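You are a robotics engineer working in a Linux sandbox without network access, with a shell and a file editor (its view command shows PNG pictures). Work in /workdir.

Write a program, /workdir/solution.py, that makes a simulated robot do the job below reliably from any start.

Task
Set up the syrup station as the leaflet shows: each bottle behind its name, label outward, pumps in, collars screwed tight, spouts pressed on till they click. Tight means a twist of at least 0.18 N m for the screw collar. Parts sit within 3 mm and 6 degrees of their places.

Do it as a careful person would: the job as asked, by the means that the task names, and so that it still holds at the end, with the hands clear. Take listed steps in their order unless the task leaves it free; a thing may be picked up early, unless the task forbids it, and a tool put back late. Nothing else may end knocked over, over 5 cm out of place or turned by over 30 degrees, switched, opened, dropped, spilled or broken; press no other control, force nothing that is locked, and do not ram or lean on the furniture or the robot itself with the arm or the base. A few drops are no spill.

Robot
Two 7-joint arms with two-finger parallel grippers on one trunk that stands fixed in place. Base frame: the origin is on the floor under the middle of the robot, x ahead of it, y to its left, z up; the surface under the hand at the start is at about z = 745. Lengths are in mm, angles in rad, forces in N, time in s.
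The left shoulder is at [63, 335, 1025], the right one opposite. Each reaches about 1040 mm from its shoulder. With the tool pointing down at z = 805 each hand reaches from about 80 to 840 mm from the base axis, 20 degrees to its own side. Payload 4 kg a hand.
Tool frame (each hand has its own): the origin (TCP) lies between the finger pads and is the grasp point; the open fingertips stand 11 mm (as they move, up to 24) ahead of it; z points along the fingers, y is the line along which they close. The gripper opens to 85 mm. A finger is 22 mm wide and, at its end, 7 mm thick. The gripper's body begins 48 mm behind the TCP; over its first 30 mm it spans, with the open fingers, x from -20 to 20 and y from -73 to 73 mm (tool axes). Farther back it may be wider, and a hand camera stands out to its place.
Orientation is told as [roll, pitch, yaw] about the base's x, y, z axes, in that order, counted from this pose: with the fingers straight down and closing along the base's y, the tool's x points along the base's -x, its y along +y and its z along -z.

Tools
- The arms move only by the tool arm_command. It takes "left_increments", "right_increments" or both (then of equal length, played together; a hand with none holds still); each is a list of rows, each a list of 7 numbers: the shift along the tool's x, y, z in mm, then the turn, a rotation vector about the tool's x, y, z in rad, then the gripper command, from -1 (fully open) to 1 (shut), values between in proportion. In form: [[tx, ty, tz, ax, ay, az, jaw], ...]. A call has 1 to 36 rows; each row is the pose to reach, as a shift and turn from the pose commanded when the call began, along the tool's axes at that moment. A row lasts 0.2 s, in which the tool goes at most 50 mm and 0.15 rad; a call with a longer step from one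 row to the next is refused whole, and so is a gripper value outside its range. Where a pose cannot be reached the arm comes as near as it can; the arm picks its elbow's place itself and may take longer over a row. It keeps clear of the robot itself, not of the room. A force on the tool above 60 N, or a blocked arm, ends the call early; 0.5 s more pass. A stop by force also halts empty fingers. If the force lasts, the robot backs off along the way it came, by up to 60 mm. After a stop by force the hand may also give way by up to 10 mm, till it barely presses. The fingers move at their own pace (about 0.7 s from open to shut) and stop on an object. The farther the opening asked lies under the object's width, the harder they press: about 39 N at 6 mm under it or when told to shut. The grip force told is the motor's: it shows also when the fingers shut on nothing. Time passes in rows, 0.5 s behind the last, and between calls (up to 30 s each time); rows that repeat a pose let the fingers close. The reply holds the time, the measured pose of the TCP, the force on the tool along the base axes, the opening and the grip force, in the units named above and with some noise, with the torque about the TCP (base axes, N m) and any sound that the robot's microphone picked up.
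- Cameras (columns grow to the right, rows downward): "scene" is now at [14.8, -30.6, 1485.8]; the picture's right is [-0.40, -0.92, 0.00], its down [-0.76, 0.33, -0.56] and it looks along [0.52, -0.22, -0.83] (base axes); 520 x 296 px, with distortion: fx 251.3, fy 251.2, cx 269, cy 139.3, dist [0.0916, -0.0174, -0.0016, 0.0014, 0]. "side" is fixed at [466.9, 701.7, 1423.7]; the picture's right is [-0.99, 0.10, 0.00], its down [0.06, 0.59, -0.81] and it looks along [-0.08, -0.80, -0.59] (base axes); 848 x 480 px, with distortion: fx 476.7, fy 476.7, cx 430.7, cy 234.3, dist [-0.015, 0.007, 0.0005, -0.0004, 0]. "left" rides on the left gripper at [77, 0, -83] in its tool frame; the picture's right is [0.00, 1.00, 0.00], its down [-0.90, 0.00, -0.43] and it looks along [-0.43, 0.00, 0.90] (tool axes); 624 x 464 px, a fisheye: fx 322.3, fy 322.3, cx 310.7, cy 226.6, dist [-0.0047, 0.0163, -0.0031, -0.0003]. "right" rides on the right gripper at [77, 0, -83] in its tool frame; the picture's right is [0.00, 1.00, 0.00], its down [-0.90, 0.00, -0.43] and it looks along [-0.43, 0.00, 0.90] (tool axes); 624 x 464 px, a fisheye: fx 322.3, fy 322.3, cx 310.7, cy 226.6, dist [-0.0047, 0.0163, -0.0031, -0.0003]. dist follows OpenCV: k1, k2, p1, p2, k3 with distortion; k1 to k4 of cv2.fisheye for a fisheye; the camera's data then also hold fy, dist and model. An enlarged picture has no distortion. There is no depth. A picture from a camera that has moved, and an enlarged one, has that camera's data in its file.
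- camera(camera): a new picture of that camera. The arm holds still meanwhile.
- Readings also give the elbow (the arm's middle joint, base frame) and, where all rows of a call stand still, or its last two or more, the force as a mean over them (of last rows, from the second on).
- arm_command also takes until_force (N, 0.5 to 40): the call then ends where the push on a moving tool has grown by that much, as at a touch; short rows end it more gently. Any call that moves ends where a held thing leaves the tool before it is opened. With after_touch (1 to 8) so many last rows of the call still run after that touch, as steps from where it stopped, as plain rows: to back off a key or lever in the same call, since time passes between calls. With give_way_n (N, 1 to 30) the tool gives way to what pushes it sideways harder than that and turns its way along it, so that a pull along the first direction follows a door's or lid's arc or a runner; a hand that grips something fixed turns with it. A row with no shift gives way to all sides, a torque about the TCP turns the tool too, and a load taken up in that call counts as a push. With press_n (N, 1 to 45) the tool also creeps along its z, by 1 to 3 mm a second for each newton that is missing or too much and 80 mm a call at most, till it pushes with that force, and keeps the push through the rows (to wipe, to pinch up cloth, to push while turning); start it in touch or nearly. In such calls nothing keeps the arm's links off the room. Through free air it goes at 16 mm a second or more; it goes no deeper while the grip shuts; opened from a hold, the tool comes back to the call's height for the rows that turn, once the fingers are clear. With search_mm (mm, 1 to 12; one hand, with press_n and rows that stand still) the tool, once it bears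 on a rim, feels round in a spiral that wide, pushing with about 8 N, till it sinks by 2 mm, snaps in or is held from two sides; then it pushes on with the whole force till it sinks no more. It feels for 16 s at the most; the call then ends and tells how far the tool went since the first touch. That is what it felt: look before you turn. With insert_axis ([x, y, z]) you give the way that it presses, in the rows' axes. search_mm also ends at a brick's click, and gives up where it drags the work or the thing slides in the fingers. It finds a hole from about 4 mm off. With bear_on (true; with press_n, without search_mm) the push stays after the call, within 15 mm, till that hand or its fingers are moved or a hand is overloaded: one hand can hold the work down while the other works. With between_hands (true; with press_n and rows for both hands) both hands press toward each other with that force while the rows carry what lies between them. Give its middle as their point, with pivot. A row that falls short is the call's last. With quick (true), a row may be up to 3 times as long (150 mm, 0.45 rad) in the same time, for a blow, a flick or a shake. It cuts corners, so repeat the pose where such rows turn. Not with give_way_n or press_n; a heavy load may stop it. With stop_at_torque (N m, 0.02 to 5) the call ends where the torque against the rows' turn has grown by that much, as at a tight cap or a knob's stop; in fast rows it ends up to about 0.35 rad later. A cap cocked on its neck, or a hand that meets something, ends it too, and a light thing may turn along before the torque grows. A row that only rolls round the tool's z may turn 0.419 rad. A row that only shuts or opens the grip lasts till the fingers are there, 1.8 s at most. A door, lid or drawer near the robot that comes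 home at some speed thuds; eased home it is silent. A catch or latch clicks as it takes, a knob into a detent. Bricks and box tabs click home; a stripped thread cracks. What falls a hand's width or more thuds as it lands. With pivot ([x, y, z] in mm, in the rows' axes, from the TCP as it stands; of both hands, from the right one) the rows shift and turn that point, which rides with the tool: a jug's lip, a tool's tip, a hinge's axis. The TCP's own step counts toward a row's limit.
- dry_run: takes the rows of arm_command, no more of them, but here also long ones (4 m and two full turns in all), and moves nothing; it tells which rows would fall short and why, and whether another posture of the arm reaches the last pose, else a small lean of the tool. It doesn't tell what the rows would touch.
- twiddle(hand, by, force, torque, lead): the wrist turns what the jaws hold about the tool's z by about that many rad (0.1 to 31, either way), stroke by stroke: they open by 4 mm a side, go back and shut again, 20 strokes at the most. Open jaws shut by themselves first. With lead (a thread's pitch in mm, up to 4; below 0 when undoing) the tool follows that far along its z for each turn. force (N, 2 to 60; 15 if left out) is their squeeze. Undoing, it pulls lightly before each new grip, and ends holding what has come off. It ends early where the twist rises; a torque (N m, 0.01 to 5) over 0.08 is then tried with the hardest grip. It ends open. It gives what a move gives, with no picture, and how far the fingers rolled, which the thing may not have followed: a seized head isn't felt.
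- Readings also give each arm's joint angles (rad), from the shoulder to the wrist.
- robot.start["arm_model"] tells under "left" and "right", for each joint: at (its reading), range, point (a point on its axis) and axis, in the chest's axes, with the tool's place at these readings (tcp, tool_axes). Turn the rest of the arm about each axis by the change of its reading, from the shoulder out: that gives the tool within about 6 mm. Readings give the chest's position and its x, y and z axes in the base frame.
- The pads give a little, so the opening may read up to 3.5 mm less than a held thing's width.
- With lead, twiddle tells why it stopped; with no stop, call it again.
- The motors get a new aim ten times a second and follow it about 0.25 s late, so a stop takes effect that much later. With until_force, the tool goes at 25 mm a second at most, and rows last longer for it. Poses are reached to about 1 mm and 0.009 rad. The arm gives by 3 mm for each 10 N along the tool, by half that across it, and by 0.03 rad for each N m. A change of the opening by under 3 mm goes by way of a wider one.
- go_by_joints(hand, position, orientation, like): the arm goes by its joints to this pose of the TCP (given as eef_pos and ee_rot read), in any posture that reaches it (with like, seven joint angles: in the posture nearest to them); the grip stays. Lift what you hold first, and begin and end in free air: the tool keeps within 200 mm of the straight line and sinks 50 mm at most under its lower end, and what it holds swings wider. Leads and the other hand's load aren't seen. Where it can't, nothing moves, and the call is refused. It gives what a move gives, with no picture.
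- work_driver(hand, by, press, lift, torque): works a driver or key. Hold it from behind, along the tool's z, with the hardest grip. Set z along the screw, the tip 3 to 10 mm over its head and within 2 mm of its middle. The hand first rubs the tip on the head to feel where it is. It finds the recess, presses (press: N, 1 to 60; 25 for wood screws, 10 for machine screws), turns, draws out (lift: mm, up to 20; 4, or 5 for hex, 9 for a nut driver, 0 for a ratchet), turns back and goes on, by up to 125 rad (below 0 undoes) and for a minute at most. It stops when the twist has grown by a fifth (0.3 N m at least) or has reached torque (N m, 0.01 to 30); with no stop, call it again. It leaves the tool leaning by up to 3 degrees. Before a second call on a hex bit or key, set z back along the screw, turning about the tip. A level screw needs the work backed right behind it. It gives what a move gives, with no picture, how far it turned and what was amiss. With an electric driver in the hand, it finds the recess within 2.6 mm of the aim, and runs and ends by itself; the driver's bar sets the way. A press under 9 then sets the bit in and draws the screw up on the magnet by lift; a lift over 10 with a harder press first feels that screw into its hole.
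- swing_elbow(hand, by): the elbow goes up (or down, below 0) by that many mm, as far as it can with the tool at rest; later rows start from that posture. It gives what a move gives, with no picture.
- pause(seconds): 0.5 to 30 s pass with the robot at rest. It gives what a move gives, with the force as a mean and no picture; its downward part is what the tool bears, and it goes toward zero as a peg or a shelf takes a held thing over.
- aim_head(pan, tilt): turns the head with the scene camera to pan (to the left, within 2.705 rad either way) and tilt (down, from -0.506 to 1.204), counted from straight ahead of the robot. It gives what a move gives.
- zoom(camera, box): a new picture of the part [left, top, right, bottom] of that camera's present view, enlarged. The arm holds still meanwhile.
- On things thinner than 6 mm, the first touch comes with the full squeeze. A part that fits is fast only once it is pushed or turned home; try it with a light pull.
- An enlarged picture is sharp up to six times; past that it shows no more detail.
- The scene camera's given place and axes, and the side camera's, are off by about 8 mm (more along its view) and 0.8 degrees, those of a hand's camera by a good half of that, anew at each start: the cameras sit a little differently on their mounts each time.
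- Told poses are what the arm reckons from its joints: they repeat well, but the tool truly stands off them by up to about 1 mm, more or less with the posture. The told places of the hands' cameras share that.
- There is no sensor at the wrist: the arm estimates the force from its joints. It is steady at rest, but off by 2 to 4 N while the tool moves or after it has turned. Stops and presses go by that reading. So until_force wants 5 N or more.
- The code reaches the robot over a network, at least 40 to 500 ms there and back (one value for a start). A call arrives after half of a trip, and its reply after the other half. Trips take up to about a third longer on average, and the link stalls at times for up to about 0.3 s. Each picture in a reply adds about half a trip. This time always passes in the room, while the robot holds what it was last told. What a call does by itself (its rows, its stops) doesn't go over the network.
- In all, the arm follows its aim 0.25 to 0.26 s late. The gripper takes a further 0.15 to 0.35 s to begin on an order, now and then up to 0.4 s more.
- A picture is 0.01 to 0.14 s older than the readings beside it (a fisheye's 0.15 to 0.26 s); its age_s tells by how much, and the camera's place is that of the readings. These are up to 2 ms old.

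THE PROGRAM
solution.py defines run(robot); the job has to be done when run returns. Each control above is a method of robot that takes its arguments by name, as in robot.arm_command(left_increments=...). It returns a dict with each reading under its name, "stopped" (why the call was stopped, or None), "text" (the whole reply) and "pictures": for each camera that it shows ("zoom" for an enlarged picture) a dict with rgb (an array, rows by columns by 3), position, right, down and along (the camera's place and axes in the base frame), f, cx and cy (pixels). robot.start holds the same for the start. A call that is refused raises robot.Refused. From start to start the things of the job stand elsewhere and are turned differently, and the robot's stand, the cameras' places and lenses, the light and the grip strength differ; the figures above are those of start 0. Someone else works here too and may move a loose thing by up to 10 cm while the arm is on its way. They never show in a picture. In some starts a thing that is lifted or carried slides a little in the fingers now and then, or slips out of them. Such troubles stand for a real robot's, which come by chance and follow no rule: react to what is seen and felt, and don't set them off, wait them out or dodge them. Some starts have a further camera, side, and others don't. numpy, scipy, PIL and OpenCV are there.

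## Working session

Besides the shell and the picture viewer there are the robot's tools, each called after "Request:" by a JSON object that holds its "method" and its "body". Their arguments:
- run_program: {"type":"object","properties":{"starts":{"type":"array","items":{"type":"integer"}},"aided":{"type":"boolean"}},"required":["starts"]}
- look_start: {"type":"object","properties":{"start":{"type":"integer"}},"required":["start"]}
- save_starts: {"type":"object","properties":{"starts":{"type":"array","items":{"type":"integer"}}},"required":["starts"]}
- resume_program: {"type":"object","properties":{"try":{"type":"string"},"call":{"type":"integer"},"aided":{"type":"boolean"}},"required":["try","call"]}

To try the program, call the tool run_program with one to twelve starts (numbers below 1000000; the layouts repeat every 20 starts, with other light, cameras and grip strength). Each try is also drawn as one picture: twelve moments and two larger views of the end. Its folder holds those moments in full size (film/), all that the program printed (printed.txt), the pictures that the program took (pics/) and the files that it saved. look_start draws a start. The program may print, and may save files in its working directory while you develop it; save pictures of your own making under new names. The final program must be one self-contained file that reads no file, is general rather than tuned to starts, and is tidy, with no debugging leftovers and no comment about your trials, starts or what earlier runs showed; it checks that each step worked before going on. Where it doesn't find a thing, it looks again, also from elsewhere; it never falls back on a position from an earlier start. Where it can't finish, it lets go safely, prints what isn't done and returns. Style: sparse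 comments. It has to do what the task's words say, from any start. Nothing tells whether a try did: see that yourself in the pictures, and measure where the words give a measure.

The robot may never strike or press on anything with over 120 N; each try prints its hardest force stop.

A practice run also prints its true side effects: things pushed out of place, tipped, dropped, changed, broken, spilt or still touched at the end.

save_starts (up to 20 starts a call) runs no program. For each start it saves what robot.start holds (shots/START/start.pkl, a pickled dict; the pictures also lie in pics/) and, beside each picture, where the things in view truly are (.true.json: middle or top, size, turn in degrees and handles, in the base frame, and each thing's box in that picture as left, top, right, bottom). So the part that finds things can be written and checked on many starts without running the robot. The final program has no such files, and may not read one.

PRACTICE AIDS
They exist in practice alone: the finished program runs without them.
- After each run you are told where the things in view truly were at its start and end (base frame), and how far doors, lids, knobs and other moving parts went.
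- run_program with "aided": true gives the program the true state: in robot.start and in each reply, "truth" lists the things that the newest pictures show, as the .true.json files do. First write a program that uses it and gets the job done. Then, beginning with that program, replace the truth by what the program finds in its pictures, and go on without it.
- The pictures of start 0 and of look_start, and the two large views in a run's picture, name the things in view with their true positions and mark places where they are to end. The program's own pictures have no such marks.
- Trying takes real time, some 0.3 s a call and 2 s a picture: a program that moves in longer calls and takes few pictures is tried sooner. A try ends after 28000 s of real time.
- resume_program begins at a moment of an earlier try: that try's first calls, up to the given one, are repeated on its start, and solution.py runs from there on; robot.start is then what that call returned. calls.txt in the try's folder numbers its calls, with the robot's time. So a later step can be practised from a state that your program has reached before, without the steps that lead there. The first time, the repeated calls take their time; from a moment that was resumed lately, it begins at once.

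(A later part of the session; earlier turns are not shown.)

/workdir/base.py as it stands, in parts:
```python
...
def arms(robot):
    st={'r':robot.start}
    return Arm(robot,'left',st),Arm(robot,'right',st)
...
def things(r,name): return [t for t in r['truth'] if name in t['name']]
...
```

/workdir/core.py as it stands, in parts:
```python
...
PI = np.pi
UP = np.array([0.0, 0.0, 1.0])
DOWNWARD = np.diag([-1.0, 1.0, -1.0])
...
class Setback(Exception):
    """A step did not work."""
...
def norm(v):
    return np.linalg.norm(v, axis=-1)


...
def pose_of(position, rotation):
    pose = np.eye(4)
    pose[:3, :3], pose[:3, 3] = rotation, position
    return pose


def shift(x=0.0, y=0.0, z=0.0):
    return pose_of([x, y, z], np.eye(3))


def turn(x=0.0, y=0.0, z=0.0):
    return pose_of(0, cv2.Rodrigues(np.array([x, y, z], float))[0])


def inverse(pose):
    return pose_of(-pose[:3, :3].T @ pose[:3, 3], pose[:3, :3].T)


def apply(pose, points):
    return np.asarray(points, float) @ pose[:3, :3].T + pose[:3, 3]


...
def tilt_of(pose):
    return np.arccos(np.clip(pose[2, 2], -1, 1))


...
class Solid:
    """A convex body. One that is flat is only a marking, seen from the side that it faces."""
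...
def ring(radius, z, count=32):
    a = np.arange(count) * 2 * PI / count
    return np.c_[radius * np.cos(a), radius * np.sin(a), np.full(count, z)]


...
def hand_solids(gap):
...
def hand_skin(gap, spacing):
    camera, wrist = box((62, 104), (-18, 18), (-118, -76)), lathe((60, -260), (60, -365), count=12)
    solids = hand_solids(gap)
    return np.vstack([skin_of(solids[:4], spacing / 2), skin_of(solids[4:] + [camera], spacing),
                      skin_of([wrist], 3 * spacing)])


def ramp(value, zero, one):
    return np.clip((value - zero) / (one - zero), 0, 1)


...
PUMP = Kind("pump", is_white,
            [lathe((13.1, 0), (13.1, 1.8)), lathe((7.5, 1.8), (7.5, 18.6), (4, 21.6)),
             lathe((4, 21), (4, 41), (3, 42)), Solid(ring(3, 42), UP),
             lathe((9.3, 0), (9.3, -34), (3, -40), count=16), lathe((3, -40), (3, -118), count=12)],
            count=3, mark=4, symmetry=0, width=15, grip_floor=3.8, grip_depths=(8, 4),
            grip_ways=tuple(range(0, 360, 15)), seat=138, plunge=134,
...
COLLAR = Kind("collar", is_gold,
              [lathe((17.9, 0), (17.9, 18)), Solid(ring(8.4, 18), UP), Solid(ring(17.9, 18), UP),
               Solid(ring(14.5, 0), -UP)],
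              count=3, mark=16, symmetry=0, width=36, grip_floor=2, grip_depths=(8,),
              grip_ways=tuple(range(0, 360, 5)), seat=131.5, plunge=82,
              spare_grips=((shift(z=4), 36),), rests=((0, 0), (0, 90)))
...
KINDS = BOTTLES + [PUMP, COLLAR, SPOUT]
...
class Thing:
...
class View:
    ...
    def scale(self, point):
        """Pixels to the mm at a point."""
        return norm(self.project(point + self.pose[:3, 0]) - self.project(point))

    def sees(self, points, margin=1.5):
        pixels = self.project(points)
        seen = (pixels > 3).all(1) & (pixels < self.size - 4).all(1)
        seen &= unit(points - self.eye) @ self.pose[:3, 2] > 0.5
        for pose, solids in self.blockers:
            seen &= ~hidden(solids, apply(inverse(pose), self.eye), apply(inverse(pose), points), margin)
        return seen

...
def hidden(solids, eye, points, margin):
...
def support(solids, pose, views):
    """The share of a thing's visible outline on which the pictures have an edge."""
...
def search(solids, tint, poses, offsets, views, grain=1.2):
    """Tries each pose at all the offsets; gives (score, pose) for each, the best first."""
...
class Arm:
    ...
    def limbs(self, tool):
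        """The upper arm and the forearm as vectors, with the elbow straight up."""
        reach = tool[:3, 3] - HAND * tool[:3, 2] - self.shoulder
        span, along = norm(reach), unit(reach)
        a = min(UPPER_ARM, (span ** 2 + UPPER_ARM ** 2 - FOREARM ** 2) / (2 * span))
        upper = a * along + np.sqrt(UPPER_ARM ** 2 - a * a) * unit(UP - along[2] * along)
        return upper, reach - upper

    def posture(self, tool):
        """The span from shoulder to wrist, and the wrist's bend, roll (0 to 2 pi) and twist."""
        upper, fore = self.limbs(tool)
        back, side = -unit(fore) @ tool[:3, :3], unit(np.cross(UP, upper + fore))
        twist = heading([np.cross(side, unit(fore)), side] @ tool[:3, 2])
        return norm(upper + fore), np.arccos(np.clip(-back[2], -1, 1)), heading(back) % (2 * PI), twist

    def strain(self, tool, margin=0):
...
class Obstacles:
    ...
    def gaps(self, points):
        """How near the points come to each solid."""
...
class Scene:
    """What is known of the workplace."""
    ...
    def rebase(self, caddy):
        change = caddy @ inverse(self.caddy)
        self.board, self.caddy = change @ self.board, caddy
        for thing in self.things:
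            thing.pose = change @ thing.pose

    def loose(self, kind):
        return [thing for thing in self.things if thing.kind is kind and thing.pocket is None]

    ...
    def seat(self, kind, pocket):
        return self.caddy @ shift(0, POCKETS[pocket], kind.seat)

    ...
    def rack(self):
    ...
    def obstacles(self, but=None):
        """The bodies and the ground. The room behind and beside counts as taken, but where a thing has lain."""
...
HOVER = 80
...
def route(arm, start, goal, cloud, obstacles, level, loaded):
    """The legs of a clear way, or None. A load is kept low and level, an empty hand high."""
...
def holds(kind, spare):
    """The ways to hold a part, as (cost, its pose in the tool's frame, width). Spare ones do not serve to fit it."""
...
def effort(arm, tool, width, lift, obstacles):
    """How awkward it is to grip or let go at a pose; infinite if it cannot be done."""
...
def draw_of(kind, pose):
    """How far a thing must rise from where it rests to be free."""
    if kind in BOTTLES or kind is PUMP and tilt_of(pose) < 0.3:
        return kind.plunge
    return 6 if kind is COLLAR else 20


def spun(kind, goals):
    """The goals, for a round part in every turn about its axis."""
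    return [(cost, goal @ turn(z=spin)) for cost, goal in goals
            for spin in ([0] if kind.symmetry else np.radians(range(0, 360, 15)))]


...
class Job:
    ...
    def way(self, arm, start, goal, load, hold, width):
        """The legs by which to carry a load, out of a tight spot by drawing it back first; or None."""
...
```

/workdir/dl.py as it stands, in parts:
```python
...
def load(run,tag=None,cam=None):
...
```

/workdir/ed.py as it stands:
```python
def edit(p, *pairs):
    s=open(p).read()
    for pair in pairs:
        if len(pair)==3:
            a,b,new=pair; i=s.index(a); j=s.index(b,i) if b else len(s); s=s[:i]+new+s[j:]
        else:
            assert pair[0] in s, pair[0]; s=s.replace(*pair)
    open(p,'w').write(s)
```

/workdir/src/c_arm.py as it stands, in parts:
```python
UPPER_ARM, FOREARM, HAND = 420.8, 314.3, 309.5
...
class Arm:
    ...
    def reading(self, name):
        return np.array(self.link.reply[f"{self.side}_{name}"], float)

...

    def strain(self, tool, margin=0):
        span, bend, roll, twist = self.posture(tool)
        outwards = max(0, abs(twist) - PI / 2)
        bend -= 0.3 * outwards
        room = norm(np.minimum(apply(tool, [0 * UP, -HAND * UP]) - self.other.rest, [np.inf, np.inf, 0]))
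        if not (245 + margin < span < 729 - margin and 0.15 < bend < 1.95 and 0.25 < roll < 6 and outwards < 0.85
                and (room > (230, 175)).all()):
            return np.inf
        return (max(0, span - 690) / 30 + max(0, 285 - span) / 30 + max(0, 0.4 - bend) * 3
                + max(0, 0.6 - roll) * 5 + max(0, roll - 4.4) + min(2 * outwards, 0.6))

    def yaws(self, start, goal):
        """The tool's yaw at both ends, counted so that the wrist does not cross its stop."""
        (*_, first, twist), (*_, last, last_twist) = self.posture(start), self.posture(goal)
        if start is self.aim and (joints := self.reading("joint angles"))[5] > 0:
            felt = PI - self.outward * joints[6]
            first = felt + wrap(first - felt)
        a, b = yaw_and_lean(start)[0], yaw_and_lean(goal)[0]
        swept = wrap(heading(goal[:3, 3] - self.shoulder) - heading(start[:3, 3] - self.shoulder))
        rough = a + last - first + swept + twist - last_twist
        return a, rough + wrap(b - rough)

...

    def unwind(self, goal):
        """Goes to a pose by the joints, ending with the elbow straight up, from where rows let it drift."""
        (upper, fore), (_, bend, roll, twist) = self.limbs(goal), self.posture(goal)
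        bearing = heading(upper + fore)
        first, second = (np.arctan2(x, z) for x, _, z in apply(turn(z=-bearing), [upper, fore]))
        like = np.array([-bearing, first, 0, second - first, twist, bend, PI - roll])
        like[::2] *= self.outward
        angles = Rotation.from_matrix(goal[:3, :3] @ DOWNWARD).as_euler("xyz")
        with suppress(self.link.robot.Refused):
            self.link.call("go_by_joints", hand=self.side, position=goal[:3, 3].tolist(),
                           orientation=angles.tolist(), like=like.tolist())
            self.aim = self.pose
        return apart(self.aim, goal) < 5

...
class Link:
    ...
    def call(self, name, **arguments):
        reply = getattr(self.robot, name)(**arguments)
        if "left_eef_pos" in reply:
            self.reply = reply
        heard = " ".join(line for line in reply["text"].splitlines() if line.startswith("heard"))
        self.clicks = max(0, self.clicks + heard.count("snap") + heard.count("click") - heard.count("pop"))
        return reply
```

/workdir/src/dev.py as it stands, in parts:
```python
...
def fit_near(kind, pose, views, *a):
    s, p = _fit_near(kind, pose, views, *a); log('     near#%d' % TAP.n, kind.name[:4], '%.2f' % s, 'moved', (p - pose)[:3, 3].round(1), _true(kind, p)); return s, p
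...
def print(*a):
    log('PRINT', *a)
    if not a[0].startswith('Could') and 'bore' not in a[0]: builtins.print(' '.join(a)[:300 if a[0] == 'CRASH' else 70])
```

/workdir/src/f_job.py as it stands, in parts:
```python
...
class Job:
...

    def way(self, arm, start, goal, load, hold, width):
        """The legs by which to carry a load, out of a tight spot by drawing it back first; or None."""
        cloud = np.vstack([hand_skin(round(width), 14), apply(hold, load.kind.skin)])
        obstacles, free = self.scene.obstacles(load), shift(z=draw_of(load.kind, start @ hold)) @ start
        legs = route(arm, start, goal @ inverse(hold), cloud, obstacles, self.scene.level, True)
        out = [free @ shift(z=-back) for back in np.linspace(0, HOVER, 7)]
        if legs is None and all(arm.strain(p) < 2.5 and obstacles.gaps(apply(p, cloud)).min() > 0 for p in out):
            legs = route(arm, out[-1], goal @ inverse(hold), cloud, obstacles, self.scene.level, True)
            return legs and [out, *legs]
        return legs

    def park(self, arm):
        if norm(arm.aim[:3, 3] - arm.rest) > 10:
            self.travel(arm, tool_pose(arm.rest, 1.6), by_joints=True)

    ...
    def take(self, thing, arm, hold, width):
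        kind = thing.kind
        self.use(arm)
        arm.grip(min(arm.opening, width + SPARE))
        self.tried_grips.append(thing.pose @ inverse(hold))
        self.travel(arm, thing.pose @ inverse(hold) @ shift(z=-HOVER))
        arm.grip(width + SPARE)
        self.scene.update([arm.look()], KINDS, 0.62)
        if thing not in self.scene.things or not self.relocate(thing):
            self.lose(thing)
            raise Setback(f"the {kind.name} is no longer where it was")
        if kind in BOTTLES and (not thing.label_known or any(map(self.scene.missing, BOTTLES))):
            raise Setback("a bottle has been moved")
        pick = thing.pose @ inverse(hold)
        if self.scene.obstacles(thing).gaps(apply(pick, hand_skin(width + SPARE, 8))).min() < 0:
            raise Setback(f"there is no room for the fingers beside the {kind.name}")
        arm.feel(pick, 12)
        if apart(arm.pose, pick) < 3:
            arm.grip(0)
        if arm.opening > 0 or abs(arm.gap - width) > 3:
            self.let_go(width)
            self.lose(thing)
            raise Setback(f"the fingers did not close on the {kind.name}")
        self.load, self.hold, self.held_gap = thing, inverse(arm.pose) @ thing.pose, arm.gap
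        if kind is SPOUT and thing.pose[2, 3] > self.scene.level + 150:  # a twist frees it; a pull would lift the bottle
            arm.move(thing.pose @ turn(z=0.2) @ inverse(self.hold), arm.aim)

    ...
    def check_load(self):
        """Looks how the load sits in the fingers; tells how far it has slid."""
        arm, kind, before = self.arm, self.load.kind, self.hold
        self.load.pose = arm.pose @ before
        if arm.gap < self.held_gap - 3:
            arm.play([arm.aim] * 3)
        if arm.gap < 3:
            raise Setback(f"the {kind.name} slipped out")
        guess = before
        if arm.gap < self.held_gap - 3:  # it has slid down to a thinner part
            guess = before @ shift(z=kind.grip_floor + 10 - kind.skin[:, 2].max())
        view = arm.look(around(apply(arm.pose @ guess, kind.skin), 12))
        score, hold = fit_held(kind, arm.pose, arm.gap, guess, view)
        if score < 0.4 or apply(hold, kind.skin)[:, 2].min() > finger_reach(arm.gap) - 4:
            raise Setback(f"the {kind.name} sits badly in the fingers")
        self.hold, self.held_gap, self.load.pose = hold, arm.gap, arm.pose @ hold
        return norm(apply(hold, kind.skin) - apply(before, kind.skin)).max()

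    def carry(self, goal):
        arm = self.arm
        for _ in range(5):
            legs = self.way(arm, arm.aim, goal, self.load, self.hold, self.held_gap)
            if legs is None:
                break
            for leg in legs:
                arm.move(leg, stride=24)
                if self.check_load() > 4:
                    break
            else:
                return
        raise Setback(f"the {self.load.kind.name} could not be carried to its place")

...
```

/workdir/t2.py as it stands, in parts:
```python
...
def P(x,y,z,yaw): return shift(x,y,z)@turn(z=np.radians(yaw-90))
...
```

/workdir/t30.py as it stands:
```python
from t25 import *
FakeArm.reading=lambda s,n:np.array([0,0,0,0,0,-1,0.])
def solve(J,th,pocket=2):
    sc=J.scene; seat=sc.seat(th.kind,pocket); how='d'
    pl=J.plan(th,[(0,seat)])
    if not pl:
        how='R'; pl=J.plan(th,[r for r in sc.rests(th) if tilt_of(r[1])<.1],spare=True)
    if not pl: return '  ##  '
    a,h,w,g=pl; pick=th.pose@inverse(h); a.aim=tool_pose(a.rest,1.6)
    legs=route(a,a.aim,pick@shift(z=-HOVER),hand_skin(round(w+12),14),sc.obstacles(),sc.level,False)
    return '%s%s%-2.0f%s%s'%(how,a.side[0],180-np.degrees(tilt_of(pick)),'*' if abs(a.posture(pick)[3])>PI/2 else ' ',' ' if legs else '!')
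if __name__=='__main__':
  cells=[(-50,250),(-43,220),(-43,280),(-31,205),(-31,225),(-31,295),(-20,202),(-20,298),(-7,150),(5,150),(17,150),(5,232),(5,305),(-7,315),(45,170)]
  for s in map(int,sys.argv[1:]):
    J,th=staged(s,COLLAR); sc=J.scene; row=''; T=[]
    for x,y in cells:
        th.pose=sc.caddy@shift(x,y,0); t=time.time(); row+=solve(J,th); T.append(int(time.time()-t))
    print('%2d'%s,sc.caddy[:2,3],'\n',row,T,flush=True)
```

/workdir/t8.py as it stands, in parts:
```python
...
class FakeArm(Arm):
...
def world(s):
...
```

```bash
cd /workdir; ./cq 028_start115 266 270 160; ./cq 028_start115 434 435 160;  ./cq 028_start120 272 273 160; echo; ./cq 028_start123 636 649 260; echo; ./cq 028_start112 262 263;  ./cq 028_start123 386 387; for r in 112 121 123; do grep -B7 -m1 "carry.*could not be carried" runs/028_start$r/log.txt | sed -E 's/ +/ /g' | cut -c1-130; done
```

```text
266 a l [437, -130, 783] ln40@25 sp582 m 0.8 1.0 -2.2 q3-7 0.5 1.4 0.3 0.9 -1.8 g35 
267 a l [437, -130, 821] ln40@25 sp583 m 0.8 1.1 -2.1 q3-7 0.5 1.4 0.3 0.9 -1.8 g35 
269 a l [270, -151, 821] ln40@25 sp571 m 0.7 1.2 -2.3 q3-7 0.2 1.4 0.6 1.1 -2.2 g35 ['left hand out of reach, approached as far as the arm can: row 8 (row 8: the arm would meet the other arm; short by 9.0 mm and 0.0 rad)']
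270 a l [269, -151, 994] ln40@25 sp606 m 0.6 1.5 -2.1 q3-7 0.2 1.2 0.5 1.5 -2.0 g35 
435 a l [255, -125, 980] ln50@38 sp626 m 0.7 1.8 -2.3 q3-7 0.0 1.1 0.7 1.7 -2.3 g35 ['left hand out of reach, approached as far as the arm can: row 8 (row 8: the arm would meet the other arm; short by 4.0 mm and 0.017 rad)']
273 a r [377, 149, 807] ln40@150 sp622 m -0.7 1.3 -0.9 q3-7 -0.5 1.1 -0.2 1.2 -1.2 g0 ['S10: the held thing left the tool; the commanded pose is now the measured one']

636 a r [520, -377, 1008] ln0@-139 sp545 m 0.0 1.3 -0.8 q3-7 -0.0 1.5 0.0 1.3 -0.8 g48 
637 a r [484, -401, 991] ln30@16 sp376 m -0.6 0.6 -2.1 q3-7 0.3 2.1 -0.6 0.6 -2.0 g48 
638 a r [484, -401, 854] ln30@16 sp307 m -1.7 0.3 -0.9 q3-7 -0.1 2.3 -1.6 0.3 -0.9 g48 
641 a r [523, -390, 784] ln30@9 sp318 m -2.5 0.4 -0.2 q3-7 0.2 2.3 -2.3 0.4 -0.5 g48 
642 a r [523, -390, 784] ln30@9 sp318 m -2.5 0.4 -0.2 q3-7 0.2 2.3 -2.3 0.4 -0.5 g35 
643 a r [523, -390, 883] ln30@9 sp341 m -1.2 0.2 -1.5 q3-7 -0.8 2.2 -2.0 -0.2 -0.8 g35 
645 a r [525, -410, 884] ln30@9 sp348 m -1.2 0.2 -1.6 q3-7 -0.9 2.2 -2.0 -0.2 -0.7 g35 
647 a r [527, -414, 926] ln30@46 sp438 m -0.7 0.8 -1.3 q3-7 -1.6 1.9 -2.2 -0.9 0.4 g35 ['the right upper arm leant on something, up to 115 N', 'hardest press of base, trunk or arm so far: 113 N', 'stops so far: 1', 'S7: the arm was blocked (upper arm on something outside); the commanded pose is now the measured one']
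648 a r [421, -19, 926] ln30@46 sp366 m -0.3 0.2 -2.7 q3-7 -1.1 2.1 -2.0 -0.5 -0.9 g35 ['the right upper arm leant on something, up to 10 N', 'hardest press of base, trunk or arm so far: 113 N', 'stops so far: 1']

262 a l [477, -272, 783] ln40@-81 sp561 m -1.3 0.4 1.7 q3-7 -0.3 1.4 -0.7 0.2 1.4 g35 
263 a l [509, -219, 806] ln40@10 sp639 m 0.8 1.0 -1.8 q3-7 1.4 1.1 -0.8 1.0 -0.9 g0 ['S28: the held thing left the tool; the commanded pose is now the mea
386 a r [407, 197, 784] ln30@100 sp530 m -0.9 0.6 -1.5 q3-7 -0.1 1.6 -0.7 0.5 -1.6 g36 
387 a r [406, -67, 866] ln30@99 sp400 m -0.9 0.7 -1.0 q3-7 -0.2 2.0 -0.8 0.7 -1.1 g0 ['S17: the held thing left the tool; the commanded pose is now the mea
PRINT Could not fit the collar of the raspberry bottle: the left arm was stopped: stopped in row 28 (left hand): the held thing le
#263-265 t483 put_down () cpu 0.0
 found#269 coll [ 508.1 -224.7 756.6]/0 err [-0.9 1.3 -0.4] yaw 0.0 tilt 0
#265-269 t498 hunt ((coll)) cpu 0.4
#269-269 t498 plan (coll[ 508. -225. 757.] ((0 [523.9 -53.5 888.1]/0))) -> (r [ 2. 0. 26.4]/170 36 [ -0. 80. 131.5]/0) cpu 1.7
 near#274 coll 0.90 moved [ 0.9 -0.5 0. ] err [ 0. 0.8 -0.4] yaw 0.0 tilt 0
#269-276 t514 take (coll[ 509. -225. 757.] r [ 2. 0. 26.4]/170 36) cpu 0.3
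#276-276 t514 carry ([523.9 -53.5 970.1]/0) SETBACK the collar could not be carried to its place
#313-321 t586 take (coll[457. 154. 757.] l [-11.9 0. 24.8]/130 36) cpu 0.3
PLACED (-50, 250)
 found#334 coll [ 625.4 -374.3 757.1]/0 err [0.4 0.7 0.1] yaw 0.0 tilt 0
#326-334 t632 hunt ((coll)) cpu 1.1
#334-334 t632 plan (coll[ 625. -374. 757.] ((0 [ 573.5 -204.3 888.6]/0))) -> (l [-11.9 0. 24.8]/130 36 [ 0. 80. 131.5]/0) cpu 2.0
 near#339 coll 0.90 moved [-3.7 -1.6 0. ] err [-0.7 -1. 0. ] yaw 0.0 tilt 0
#334-341 t654 take (coll[ 624. -376. 757.] l [-11.9 0. 24.8]/130 36) cpu 0.5
#341-341 t654 carry ([ 574.5 -204.8 970.5]/0) SETBACK the collar could not be carried to its place
PLACED (-31, 295)
 found#439 coll [ 560.3 -371.2 757. ]/0 err [ 0.3 -1.2 0. ] yaw -0.0 tilt 180
#431-439 t1005 hunt ((coll)) cpu 0.7
#439-439 t1005 plan (coll[ 560. -371. 757.] ((0 [ 523.4 -155. 888.5]/0))) -> (l [-11.9 0. 24.8]/130 36 [ 0. 80. 131.5]/0) cpu 1.3
 near#445 coll 0.85 moved [-6.6 -0.6 0. ] err [ 0.8 -0.5 0.1] yaw -0.0 tilt 180
#439-447 t1035 take (coll[ 561. -370. 757.] l [-11.9 0. 24.8]/130 36) cpu 1.4
 held#449 coll 0.83 [-10. 0.8 29. ] d [ 3.2 -0. 4.2] [-0. 20.9 -0. ] err [ 2.5 -1.9 -1. ] yaw -0.0 tilt 180
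#447-449 t1037 carry ([ 526.5 -154.4 970.6]/0) SETBACK the collar could not be carried to its place
```

```bash
cd /workdir; cat > t32.py <<'E'
from t8 import *
import re
A={'l':FakeArm('left'),'r':FakeArm('right')}; R=[]
for r in sorted(glob.glob('runs/'+sys.argv[1]+'*')):
    prev={}
    for l in open(r+'/calls.log'):
        w=l.split()
        if w[1] not in('arm_command','go_by_joints','swing_elbow'): continue
        g=lambda k:eval(re.search(' '+k+r' (\[.*?\])',l)[1]); T=pose_of(g('p'),Rotation.from_euler('xyz',g('r')).as_matrix()@DOWNWARD); arm=A[w[2]]; P=arm.posture(T)
        dev=norm(np.array(g('el'))-arm.shoulder-arm.limbs(T)[0])
        if w[2] in prev and int(w[0])>8: R.append((int(r.split('start')[1]),int(w[0]),w[2]=='r',dev,dev-prev[w[2]][0],min(P[1],prev[w[2]][1][1]),P[1],P[2]-prev[w[2]][1][2],P[3]-prev[w[2]][1][3],P[2]))
        prev[w[2]]=dev,P
R=np.array(R); np.set_printoptions(suppress=True,precision=2)
for lo,hi in((0,.3),(.3,.4),(.4,.5),(.5,.6),(.6,.8),(.8,1.1),(1.1,3)):
    S=R[(R[:,5]>=lo)&(R[:,5]<hi)]
    if len(S): print(lo,hi,len(S),'dev',np.percentile(S[:,3],[50,90,99,100]).round(),'growth',np.percentile(S[:,4],[90,99,100]).round())
print(R[np.argsort(-R[:,4])[:6]])
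E
python t32.py '02[467]'; python t32.py 028; grep -h swing_elbow runs/*/calls.log | head -3 | cut -c1-260
```

```text
0 0.3 8 dev [ 9. 14. 14. 14.] growth [ 7. 11. 11.]
0.3 0.4 45 dev [ 8. 37. 49. 53.] growth [ 4. 45. 48.]
0.4 0.5 249 dev [ 14.  46. 104. 142.] growth [ 39.  92. 130.]
0.5 0.6 272 dev [10. 38. 62. 68.] growth [13. 54. 65.]
0.6 0.8 571 dev [ 11.  42.  63. 121.] growth [  9.  58. 116.]
0.8 1.1 3097 dev [ 36. 230. 291. 310.] growth [ 37. 211. 241.]
1.1 3 4542 dev [ 28. 181. 254. 275.] growth [ 33. 160. 237.]
[[123.   298.     1.   303.17 241.46   1.02   1.02   3.75  -0.01   4.35]
 [133.   326.     1.   309.21 241.33   1.01   1.01   3.76   0.     4.35]
 [126.   268.     1.   301.88 239.77   1.03   1.03   3.75   0.     4.35]
 [104.   276.     1.   269.33 238.2    1.08   1.08   3.75   0.01   4.35]
 [120.   309.     1.   257.41 237.61   0.96   0.96   3.76   0.01   4.36]
 [114.   266.     1.   293.06 236.88   1.03   1.03   3.75  -0.     4.34]]
0 0.3 20 dev [ 71. 240. 323. 328.] growth [151. 183. 185.]
0.3 0.4 76 dev [ 48. 147. 179. 220.] growth [ 56. 146. 152.]
0.4 0.5 147 dev [ 34. 133. 276. 277.] growth [ 42. 193. 271.]
0.5 0.6 118 dev [ 23. 113. 152. 234.] growth [ 30.  71. 119.]
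0.6 0.8 240 dev [ 20.  89. 271. 293.] growth [ 22.  88. 251.]
0.8 1.1 738 dev [ 15.  73. 418. 442.] growth [ 11.  69. 139.]
1.1 3 987 dev [ 18.  59. 246. 416.] growth [ 33.  91. 393.]
[[115.   272.     0.   415.51 393.17   1.37   1.37  -4.36  -1.27   0.87]
 [112.   355.     0.   384.6  291.14   1.5    1.5   -0.72   0.09   0.9 ]
 [115.   389.     0.   276.21 271.34   0.42   1.22  -3.18  -1.8    1.42]
 [123.   335.     0.   391.33 267.38   1.41   1.5   -0.99   0.29   0.54]
 [112.   324.     0.   270.48 250.67   0.74   0.74   3.65   2.19   5.18]
 [112.   485.     1.   276.   205.68   0.42   0.42   0.64   1.1    5.96]]
26 swing_elbow r t 51.0 {'hand': 'right', 'by': 150} p [400.3, 17.9, 955.5] r [0.19, 0.163, -1.424] F [-1.4, 0.3, -1.8] Tz -0.04 gap 85.0 0.1 el [180.0, -246.8, 1420.0] q7 0.838 ['right hand out of reach, approached as far as the arm can: row 1']
26 swing_elbow r t 54.4 {'hand': 'right', 'by': 150} p [490.3, -25.8, 955.9] r [0.187, 0.167, -1.618] F [2.7, -1.8, -0.2] Tz 0.02 gap 85.2 0.0 el [247.0, -285.1, 1399.1] q7 0.644 ['right hand out of reach, approached as far as the arm can: row 1']
26 swing_elbow r t 47.3 {'hand': 'right', 'by': 150} p [493.6, 22.5, 955.9] r [0.192, 0.164, -1.55] F [-2.1, -2.1, -1.4] Tz -0.43 gap 85.1 0.1 el [243.1, -235.9, 1392.0] q7 0.761 ['right hand out of reach, approached as far as the arm can: row 1']
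```

```bash
cd /workdir; for r in 112 116 120 123; do grep -B2 -E "(take|carry).*(no longer|sits badly)" runs/028_start$r/log.txt | grep -v -E " plan |^--|hunt|CELL" | sed -E "s/ +/ /g; s/^/$r /" | cut -c1-140; done; cat mont.py | head -20
```

```text
112  near#390 coll 0.39 moved [-0. -3.9 0. ] err [-1. -1.3 4.1] yaw -0.0 tilt 0
112 #385-390 t809 take (coll[ 518. -121. 761.] r [ 7.2 0. 27.3]/150 36) SETBACK the collar is no longer where it was
112  near#421 coll 0.46 moved [-1.7 -2.5 0. ] err [-2. -1.6 1.2] yaw 0.0 tilt 0
112 #416-421 t880 take (coll[ 517. -125. 758.] r [ 9.8 -0. 26.4]/140 36) SETBACK the collar is no longer where it was
112  near#433 coll 0.46 moved [-1.1 -2.3 0. ] err [-1.5 -1.3 1.2] yaw 0.0 tilt 0
112 #428-433 t914 take (coll[ 517. -125. 758.] r [ 9.8 -0. 26.4]/140 36) SETBACK the collar is no longer where it was
116 #290-295 t520 take (coll[509. 350. 757.] l [-11.9 0. 24.8]/130 36) SETBACK the collar is no longer where it was
116 #427-432 t791 take (coll[513. 354. 757.] l [-11.9 -0. 24.8]/130 36) SETBACK the collar is no longer where it was
120 #298-305 t573 take (coll[ 527. -376. 757.] l [-11.9 0. 24.8]/130 36) cpu 0.4
120  held#307 coll 0.24 [-9.2 0.8 27. ] d [0.9 2.1 0.5] [0. 3.1 0. ] err [ 1.5 -1. 0.4] yaw -0.0 tilt 180
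120 #305-307 t574 carry ([ 475.6 -204.9 970.5]/0) SETBACK the collar sits badly in the fingers
120 #324-331 t657 take (coll[ 526. -378. 757.] l [-11.9 -0. 24.8]/130 36) cpu 0.6
120  held#333 coll 0.22 [-14. -0.2 26.9] d [-1.6 0.1 1.8] [-0. -0.4 0. ] err [ 1.5 -0.6 -2.5] yaw -0.0 tilt 180
120 #331-333 t659 carry ([ 475.6 -204.9 970.5]/0) SETBACK the collar sits badly in the fingers
123 #316-324 t714 take (coll[ 579. -325. 757.] l [-11.9 0. 24.8]/130 36) cpu 0.6
123  held#326 coll 0.33 [-11.6 0.1 23.5] d [ 0.2 0.3 -0.3] [-0. 0.9 -0. ] err [0.6 0.2 0.1] yaw 0.0 tilt 0
123 #324-326 t715 carry ([ 526.5 -154.4 970.6]/0) SETBACK the collar sits badly in the fingers
import sys
from PIL import Image, ImageDraw
out,cols,size=sys.argv[1],int(sys.argv[2]),int(sys.argv[3]); fs=sys.argv[4:]
rot=size<0; size=abs(size)
ims=[Image.open(f).convert('RGB') for f in fs]
ims=[i.resize((size,int(size*i.height/i.width)),Image.LANCZOS) for i in ims]
if rot: ims=[i.rotate(180) for i in ims]
h=max(i.height for i in ims)
W=Image.new('RGB',(size*cols,h*((len(ims)+cols-1)//cols)))
for k,i in enumerate(ims):
    ImageDraw.Draw(i).text((2,2),fs[k][-28:],fill=(255,255,0))
    W.paste(i,((k%cols)*size,(k//cols)*h))
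W.save(out)
```

```bash
cd /workdir; cat > sh.py <<'E'
import sys,pickle,cv2,numpy as np
ims=[]
for a in sys.argv[2:]:
    r,n=a.split(':'); d=pickle.load(open('runs/%s/rec/%03d.pkl'%(r.replace('_','_start'),int(n)),'rb')); im=cv2.imdecode(d['pic']['rgb'],1)
    k=int(sys.argv[1])/max(im.shape[:2]); im=cv2.resize(im,None,fx=k,fy=k,interpolation=cv2.INTER_AREA); c=np.zeros((int(sys.argv[1]),)*2+(3,),np.uint8); c[:im.shape[0],:im.shape[1]]=im
    cv2.putText(c,a,(3,14),0,.5,(0,255,255)); ims.append(c)
while len(ims)%4 and len(ims)>4: ims.append(0*ims[0])
cv2.imwrite('v/sh.png',np.vstack([np.hstack(ims[i:i+4]) for i in range(0,len(ims),4)]))
E
python sh.py 300 028_112:390 028_112:421 028_116:295 028_123:326 028_120:307 028_123:449 028_121:339 028_123:445; grep -E "found#(3[5-9]|4[0-6])|fallen#(3[5-9])" runs/028_start112/log.txt | sed -E "s/ +/ /g"|cut -c1-110| head
```

```text
 found#44 rasp [396.9 211.9 757.8]/0 err [-0.1 -0.1 0.8] yaw 179.5 tilt 0
 found#365 coll [403.6 101.6 756.7]/0 err [-0.4 -0.4 -0.3] yaw -0.0 tilt 0
 fallen#385 coll 0.72 [ 517.8 -121.1 761.6]/16 err [0.1 2.4 4.3] yaw -0.0 tilt 0
 found#385 coll [ 517.8 -121.1 761.5]/16 err [0.1 2.4 4.1] yaw -0.0 tilt 0
 found#398 coll [ 516.7 -123.6 756.6]/0 err [-1.3 2.4 -0.4] yaw 0.0 tilt 0
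 found#416 coll [ 517.2 -124.7 758.2]/5 err [-0.4 1. 1.2] yaw 0.0 tilt 0
 found#428 coll [ 517. -124.6 758.3]/5 err [-0.5 1.1 1.2] yaw 0.0 tilt 0
 found#441 coll [ 516.7 -124.5 763.5]/7 err [-0.5 1. 6.4] yaw 0.0 tilt 0
 found#460 coll [ 516.4 -123.8 756.6]/0 err [-0.6 2.2 -0.4] yaw 0.0 tilt 0
```

View /workdir/v/sh.png

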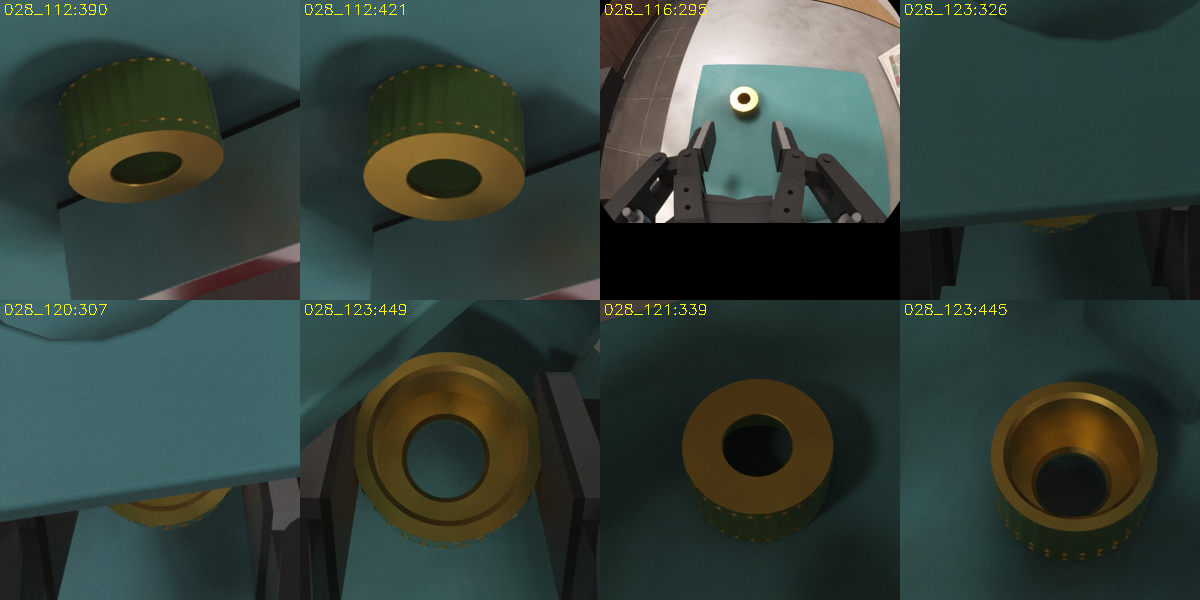

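```bash
cd /workdir; cat > t33.py <<'E'
from t8 import *
import re
A={'l':FakeArm('left'),'r':FakeArm('right')}; R=[]
for r in sorted(glob.glob('runs/02[3-8]*')):
    prev={}
    for l in open(r+'/calls.log'):
        w=l.split()
        if w[1] not in('arm_command','go_by_joints','swing_elbow'): continue
        g=lambda k:eval(re.search(' '+k+r' (\[.*?\])',l)[1]); T=pose_of(g('p'),Rotation.from_euler('xyz',g('r')).as_matrix()@DOWNWARD); arm=A[w[2]]; P=arm.posture(T)
        out=arm.outward*g('el')[1]-335
        if w[2] in prev and int(w[0])>8 and out-prev[w[2]][0]>15: R.append((int(r[5:8]),int(r.split('start')[1]),int(w[0]),w[2]=='r',prev[w[2]][0],out,arm.outward*arm.limbs(T)[0][1],prev[w[2]][1][1],P[1],prev[w[2]][1][2],P[2],prev[w[2]][1][3],P[3]))
        prev[w[2]]=out,P
R=np.array(R); np.set_printoptions(suppress=True,precision=1,linewidth=160)
print('run start call right out0 out1 model bend0 bend1 roll0 roll1 tw0 tw1')
for k in (1,0):
    S=R[R[:,3]==k]; print(S[np.argsort(S[:,6]-S[:,5])[:12 if k else 6]])
E
python t33.py; cat > t34.py <<'E'
from t2 import *
import pickle
RIM=[Solid(ring(14.5,18),UP)]; out={0:[],180:[]}
for r in ('028_start120','028_start123','027_start136','027_start128'):
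    st=pickle.load(open(sorted(glob.glob(f'runs/{r}/rec/*.st'))[-1],'rb'))
    for f in sorted(glob.glob(f'runs/{r}/rec/*.pkl')):
        d=pickle.load(open(f,'rb'))
        if d['tag'] not in('hunt','take') or d['cam']=='scene': continue
        a=st['arms'][d['cam']=='right']; p=dict(d['pic']); v=None
        for t in d['truth'] or []:
            if 'collar' in t['name'] and t['centre'][2]<770 and t['tilt'] in (0,180):
                if v is None:
                    p['rgb']=cv2.imdecode(p['rgb'],1)[:,:,::-1]; s=d['state']; c=d['cam']; T=pose_of(s[c+'_eef_pos'],Rotation.from_euler('xyz',s[c+'_ee_rot']).as_matrix()@DOWNWARD)
                    v=View(p,a[0],[(T,hand_solids(s[c+'_finger_gap']+4))],a[2])
                place=np.array(t['centre'])-9*UP
                if not v.sees(apply(shift(*place),ring(18,18))).all() or v.scale(place)<3: continue
                s,pose=fit_near(COLLAR,shift(*place),[v],4); s2,_=fit_near(COLLAR,shift(*place+18*UP)@turn(x=PI),[v],4)
                out[t['tilt']].append((round(s,2),round(s2,2),round(support(RIM,pose,[v]),2)))
for k,v in out.items(): print(k,len(v),np.percentile(v,[0,10,50,90,100],axis=0).T.round(2).tolist(),np.percentile([a-b for a,b,c in v],[0,100]))
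E
python t34.py
```

```text
run start call right out0 out1 model bend0 bend1 roll0 roll1 tw0 tw1
[[  28.   123.   647.     1.   182.1  350.1   80.8    0.2    0.8    1.6    1.8    1.2    0.7]
 [  28.   112.   485.     1.    62.1  170.   -67.9    0.5    0.4    5.3    6.     1.3    2.4]
 [  28.   123.   650.     1.    31.   126.  -104.8    0.2    0.5    0.4    2.2    0.3    1.2]
 [  26.   120.   281.     1.    42.1  159.   -53.1    0.9    0.9    2.3    4.4    0.     0. ]
 [  24.   113.   430.     1.   -37.   199.9   -9.2    1.3    1.1    2.8    3.1    0.     0. ]
 [  24.   101.   326.     1.   118.9  143.   -60.5    1.1    1.1    2.8    4.4    0.     0. ]
 [  27.   127.   296.     1.    10.2  145.1  -58.1    1.     1.     0.6    4.3   -0.    -0. ]
 [  25.   101.   164.     1.   108.1  142.1  -60.7    1.1    1.1    2.3    4.3    0.     0. ]
 [  24.   101.   301.     1.   106.9  142.   -60.7    1.1    1.1    2.3    4.4    0.     0. ]
 [  24.   101.   336.     1.   121.9  142.   -60.6    1.1    1.1    2.9    4.4    0.     0. ]
 [  24.   104.   291.     1.   103.   142.   -60.1    1.1    1.1    2.3    4.4   -0.    -0. ]
 [  26.   124.   294.     1.   105.9  141.1  -60.8    1.1    1.1    2.3    4.4    0.     0. ]]
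[[  28.   115.   272.     0.  -278.1  382.9   92.     1.5    1.4    5.2    0.9    0.6   -0.6]
 [  28.   112.   357.     0.   254.2  274.1   -7.1    1.5    1.1    0.9    0.4   -0.8   -0.9]
 [  28.   115.   395.     0.   306.   374.    97.7    1.6    0.9    0.7    0.5   -0.5   -0.9]
 [  28.   112.   361.     0.   273.9  298.9   30.3    1.     1.2    0.4    0.5   -0.9   -0.8]
 [  28.   123.   335.     0.  -201.   304.1   38.6    1.4    1.5    1.5    0.5   -0.9   -0.6]
 [  28.   112.   355.     0.  -101.   254.2   -3.7    1.6    1.5    1.6    0.9   -0.9   -0.8]]
0 18 [[0.9, 0.9, 0.91, 0.93, 0.94], [0.18, 0.4, 0.58, 0.66, 0.74], [0.0, 0.0, 0.02, 0.3, 0.47]] [0.17 0.73]
180 19 [[0.76, 0.78, 0.82, 0.84, 0.85], [0.47, 0.59, 0.65, 0.7, 0.71], [0.02, 0.14, 0.24, 0.28, 0.33]] [0.1  0.29]
```

```bash
cd /workdir; cat > t35.py <<'E'
from t30 import *
import re,pickle
def load(r,n):
    f=max(x for x in glob.glob(f'runs/{r}/rec/*.st') if int(x[-6:-3])<=n); d=pickle.load(open(f,'rb')); J=world(0)
    J.scene=sc=Scene(*d['scene']); sc.rack_holes=d['holes']; sc.pegs=d['pegs']
    for a in J.arms: a.caddy=sc.caddy
    for k,p,pk,l,ti in d['things']: sc.things.append(Thing(KINDS[k],p,pk,l,ti))
    return J,d
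def told(r,n):
    l,=[l for l in open(f'runs/{r}/calls.log') if l.startswith('%d '%n)]; g=lambda k:eval(re.search(' '+k+r' (\[.*?\])',l)[1])
    return int(l.split()[2]=='r'),pose_of(g('p'),Rotation.from_euler('xyz',g('r')).as_matrix()@DOWNWARD)
if __name__=='__main__':
  for r,n,h in (('028_start112',276,(2,26.4)),('028_start121',341,(-11.9,24.8))):
    J,d=load(r,n); sc=J.scene; k,T=told(r,n); a=J.arms[k]; sc.rebase(d['arms'][k][1]); th=sc.loose(COLLAR)[0]
    hold=min((x[1] for x in holds(COLLAR,False)),key=lambda x:norm(x[[0,2],3]-h)); th.pose=T@hold; ob=sc.obstacles(th)
    cloud=np.vstack([hand_skin(36,14),apply(hold,COLLAR.skin)]); out=[shift(z=6)@T@shift(z=-b) for b in np.linspace(0,80,7)]
    print(r,'gaps',[round(ob.gaps(apply(p,cloud)).min(),1) for p in [T]+out],'strain',[round(a.strain(p),1) for p in out],'up',[round(ob.gaps(apply(shift(z=z)@T,cloud))[:4].min(),1) for z in range(0,200,20)])
    for c,g in spun(COLLAR,[(0,sc.seat(COLLAR,2))]):
        e=effort(a,g@inverse(hold),36,82,ob)
        if e<np.inf: print('  %.2f'%e,bool(J.way(a,T,shift(z=82)@g,th,hold,36)),end='')
    print()
E
python t35.py; cat >> t34.py <<'E'
E
python - <<'E'
s=open('/workdir/t34.py').read()
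s=s.replace("out[t['tilt']].append((round(s,2),round(s2,2),round(support(RIM,pose,[v]),2)))","out[t['tilt']].append([support([Solid(ring(*q),UP)],pose,[v]) for q in Q])").replace("RIM=[","Q=[(8.4,18),(15.5,18),(15.8,18),(16.1,18),(14,16),(13.7,16),(14,16.5)]; RIM=[")
s=s[:s.index('for k,v in out')]+"for k,v in out.items(): print(k,len(v),np.percentile(v,[0,50,100],axis=0).T.round(2).tolist())"
open('/workdir/t34.py','w').write(s)
E
python t34.py
```

```text
028_start112 gaps [np.float64(-0.3), np.float64(2.6), np.float64(0.6), np.float64(-1.9), np.float64(3.1), np.float64(7.0), np.float64(12.4), np.float64(14.0)] strain [0.0, 0.0, 0.0, 0.0, 0.0, 0.0, 0.0] up [np.float64(8.6), np.float64(1.4), np.float64(-1.3), np.float64(4.4), np.float64(5.2), np.float64(17.6), np.float64(17.6), np.float64(19.6), np.float64(20.0), np.float64(20.0)]
  0.62 False  0.60 False  0.55 False  0.51 False  0.50 False  0.48 False  0.52 False  0.68 False  0.98 False  1.28 False  1.57 False  1.85 False  2.16 False  2.16 False  0.59 False  0.50 False  0.48 False  0.52 False  0.54 False  0.58 False  0.63 False  0.64 False  0.62 False
028_start121 gaps [np.float64(-1.1), np.float64(4.9), np.float64(13.5), np.float64(20.0), np.float64(20.0), np.float64(20.0), np.float64(20.0), np.float64(20.0)] strain [inf, inf, np.float64(1.3), np.float64(1.1), np.float64(1.0), np.float64(0.8), np.float64(0.6)] up [np.float64(5.1), np.float64(14.3), np.float64(10.4), np.float64(5.0), np.float64(-3.9), np.float64(-4.6), np.float64(-5.0), np.float64(12.9), np.float64(20.0), np.float64(20.0)]
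  1.21 False  1.09 False  1.07 False
0 18 [[0.56, 0.68, 0.77], [0.0, 0.01, 0.4], [0.0, 0.01, 0.47], [0.0, 0.01, 0.41], [0.0, 0.09, 0.36], [0.0, 0.08, 0.42], [0.0, 0.02, 0.43]]
180 19 [[0.1, 0.23, 0.44], [0.32, 0.59, 0.75], [0.0, 0.03, 0.2], [0.0, 0.01, 0.04], [0.16, 0.38, 0.66], [0.16, 0.3, 0.4], [0.49, 0.62, 0.7]]
```

```bash
cd /workdir; python - <<'E'
from ed import edit
edit('src/c_arm.py',
("    def strain(self","    def yaws(",'''    def strain(self, tool, margin=0):
        """How awkward a pose is for the arm; infinite if it is out of reach or too near the other arm."""
        span, bend, roll, twist = self.posture(tool)
        firm = bend - 0.22 * abs(twist)  # a wrist that is twisted and nearly straight throws the elbow about
        tip, wrist = apply(tool, [0 * UP, -HAND * UP])
        posts = np.array([tip - self.other.rest, wrist - self.other.rest, wrist - self.other.shoulder])
        roomy = (norm(np.minimum(posts, [np.inf, np.inf, 0])) > (230, 175, 155)).all()
        if not (245 + margin < span < 729 - margin and firm > 0.15 and bend < 1.95 and 0.25 < roll < 6
                and abs(twist) < 2.4 and roomy):
            return np.inf
        return (max(0, span - 690) / 30 + max(0, 285 - span) / 30 + max(0, 0.4 - firm) * 3
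                + max(0, 0.6 - roll) * 5 + max(0, roll - 4.4) + ramp(abs(twist), 1.5, 2.4))

'''),
("    def unwind(self",'''    def raise_elbow(self):
        if norm(self.reading("elbow") - self.shoulder - self.limbs(self.aim)[0]) > 120:
            self.link.call("swing_elbow", hand=self.side, by=self.limbs(self.aim)[0][2] + self.shoulder[2] - self.reading("elbow")[2] - 3)
            self.aim = self.pose

    def unwind(self'''))
edit('src/f_job.py',
("    def way(self","    def park(",'''    def way(self, arm, start, goal, load, hold, width):
        """The legs by which to carry a load, or None. A tight spot is left backwards, as the hand came in."""
        cloud = np.vstack([hand_skin(round(width), 14), apply(hold, load.kind.skin)])
        onward = goal @ inverse(hold), cloud, self.scene.obstacles(load), self.scene.level, True
        if (legs := route(arm, start, *onward)) is not None:
            return legs
        out = [shift(z=draw_of(load.kind, start @ hold)) @ start @ shift(z=-back) for back in (0, HOVER)]
        return (legs := route(arm, out[-1], *onward)) and [out, *legs]

'''),
("        guess = before\n","""        if hidden(self.scene.rack(), *(apply(inverse(self.scene.caddy) @ arm.pose, points)
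                                       for points in (arm.mount[:3, 3], apply(before, kind.skin))), 1).mean() > 0.25 and kind is not PUMP:
            return 0
        guess = before
"""),
("                if self.check_load() > 4:","                arm.raise_elbow()\n                if self.check_load() > 4:"),
("""        pick = thing.pose @ inverse(hold)
""","""        if kind is COLLAR and tilt_of(thing.pose) < 0.2 and shows_mouth(thing.pose, arm.last_view):
            thing.pose = thing.pose @ shift(z=18) @ turn(x=PI)
            raise Setback("the collar stands upside down")
        pick = thing.pose @ inverse(hold)
"""))
E
grep -n "relocate" src/f_job.py
```

```text
156:    def relocate(self, thing, reach=12):
229:        seen = not afresh and self.relocate(thing, 5)
233:                seen = self.stand_over(thing.mark, 200, roll) and self.relocate(thing, 5)
267:        if thing not in self.scene.things or not self.relocate(thing):
336:            self.relocate(base, 5)
```

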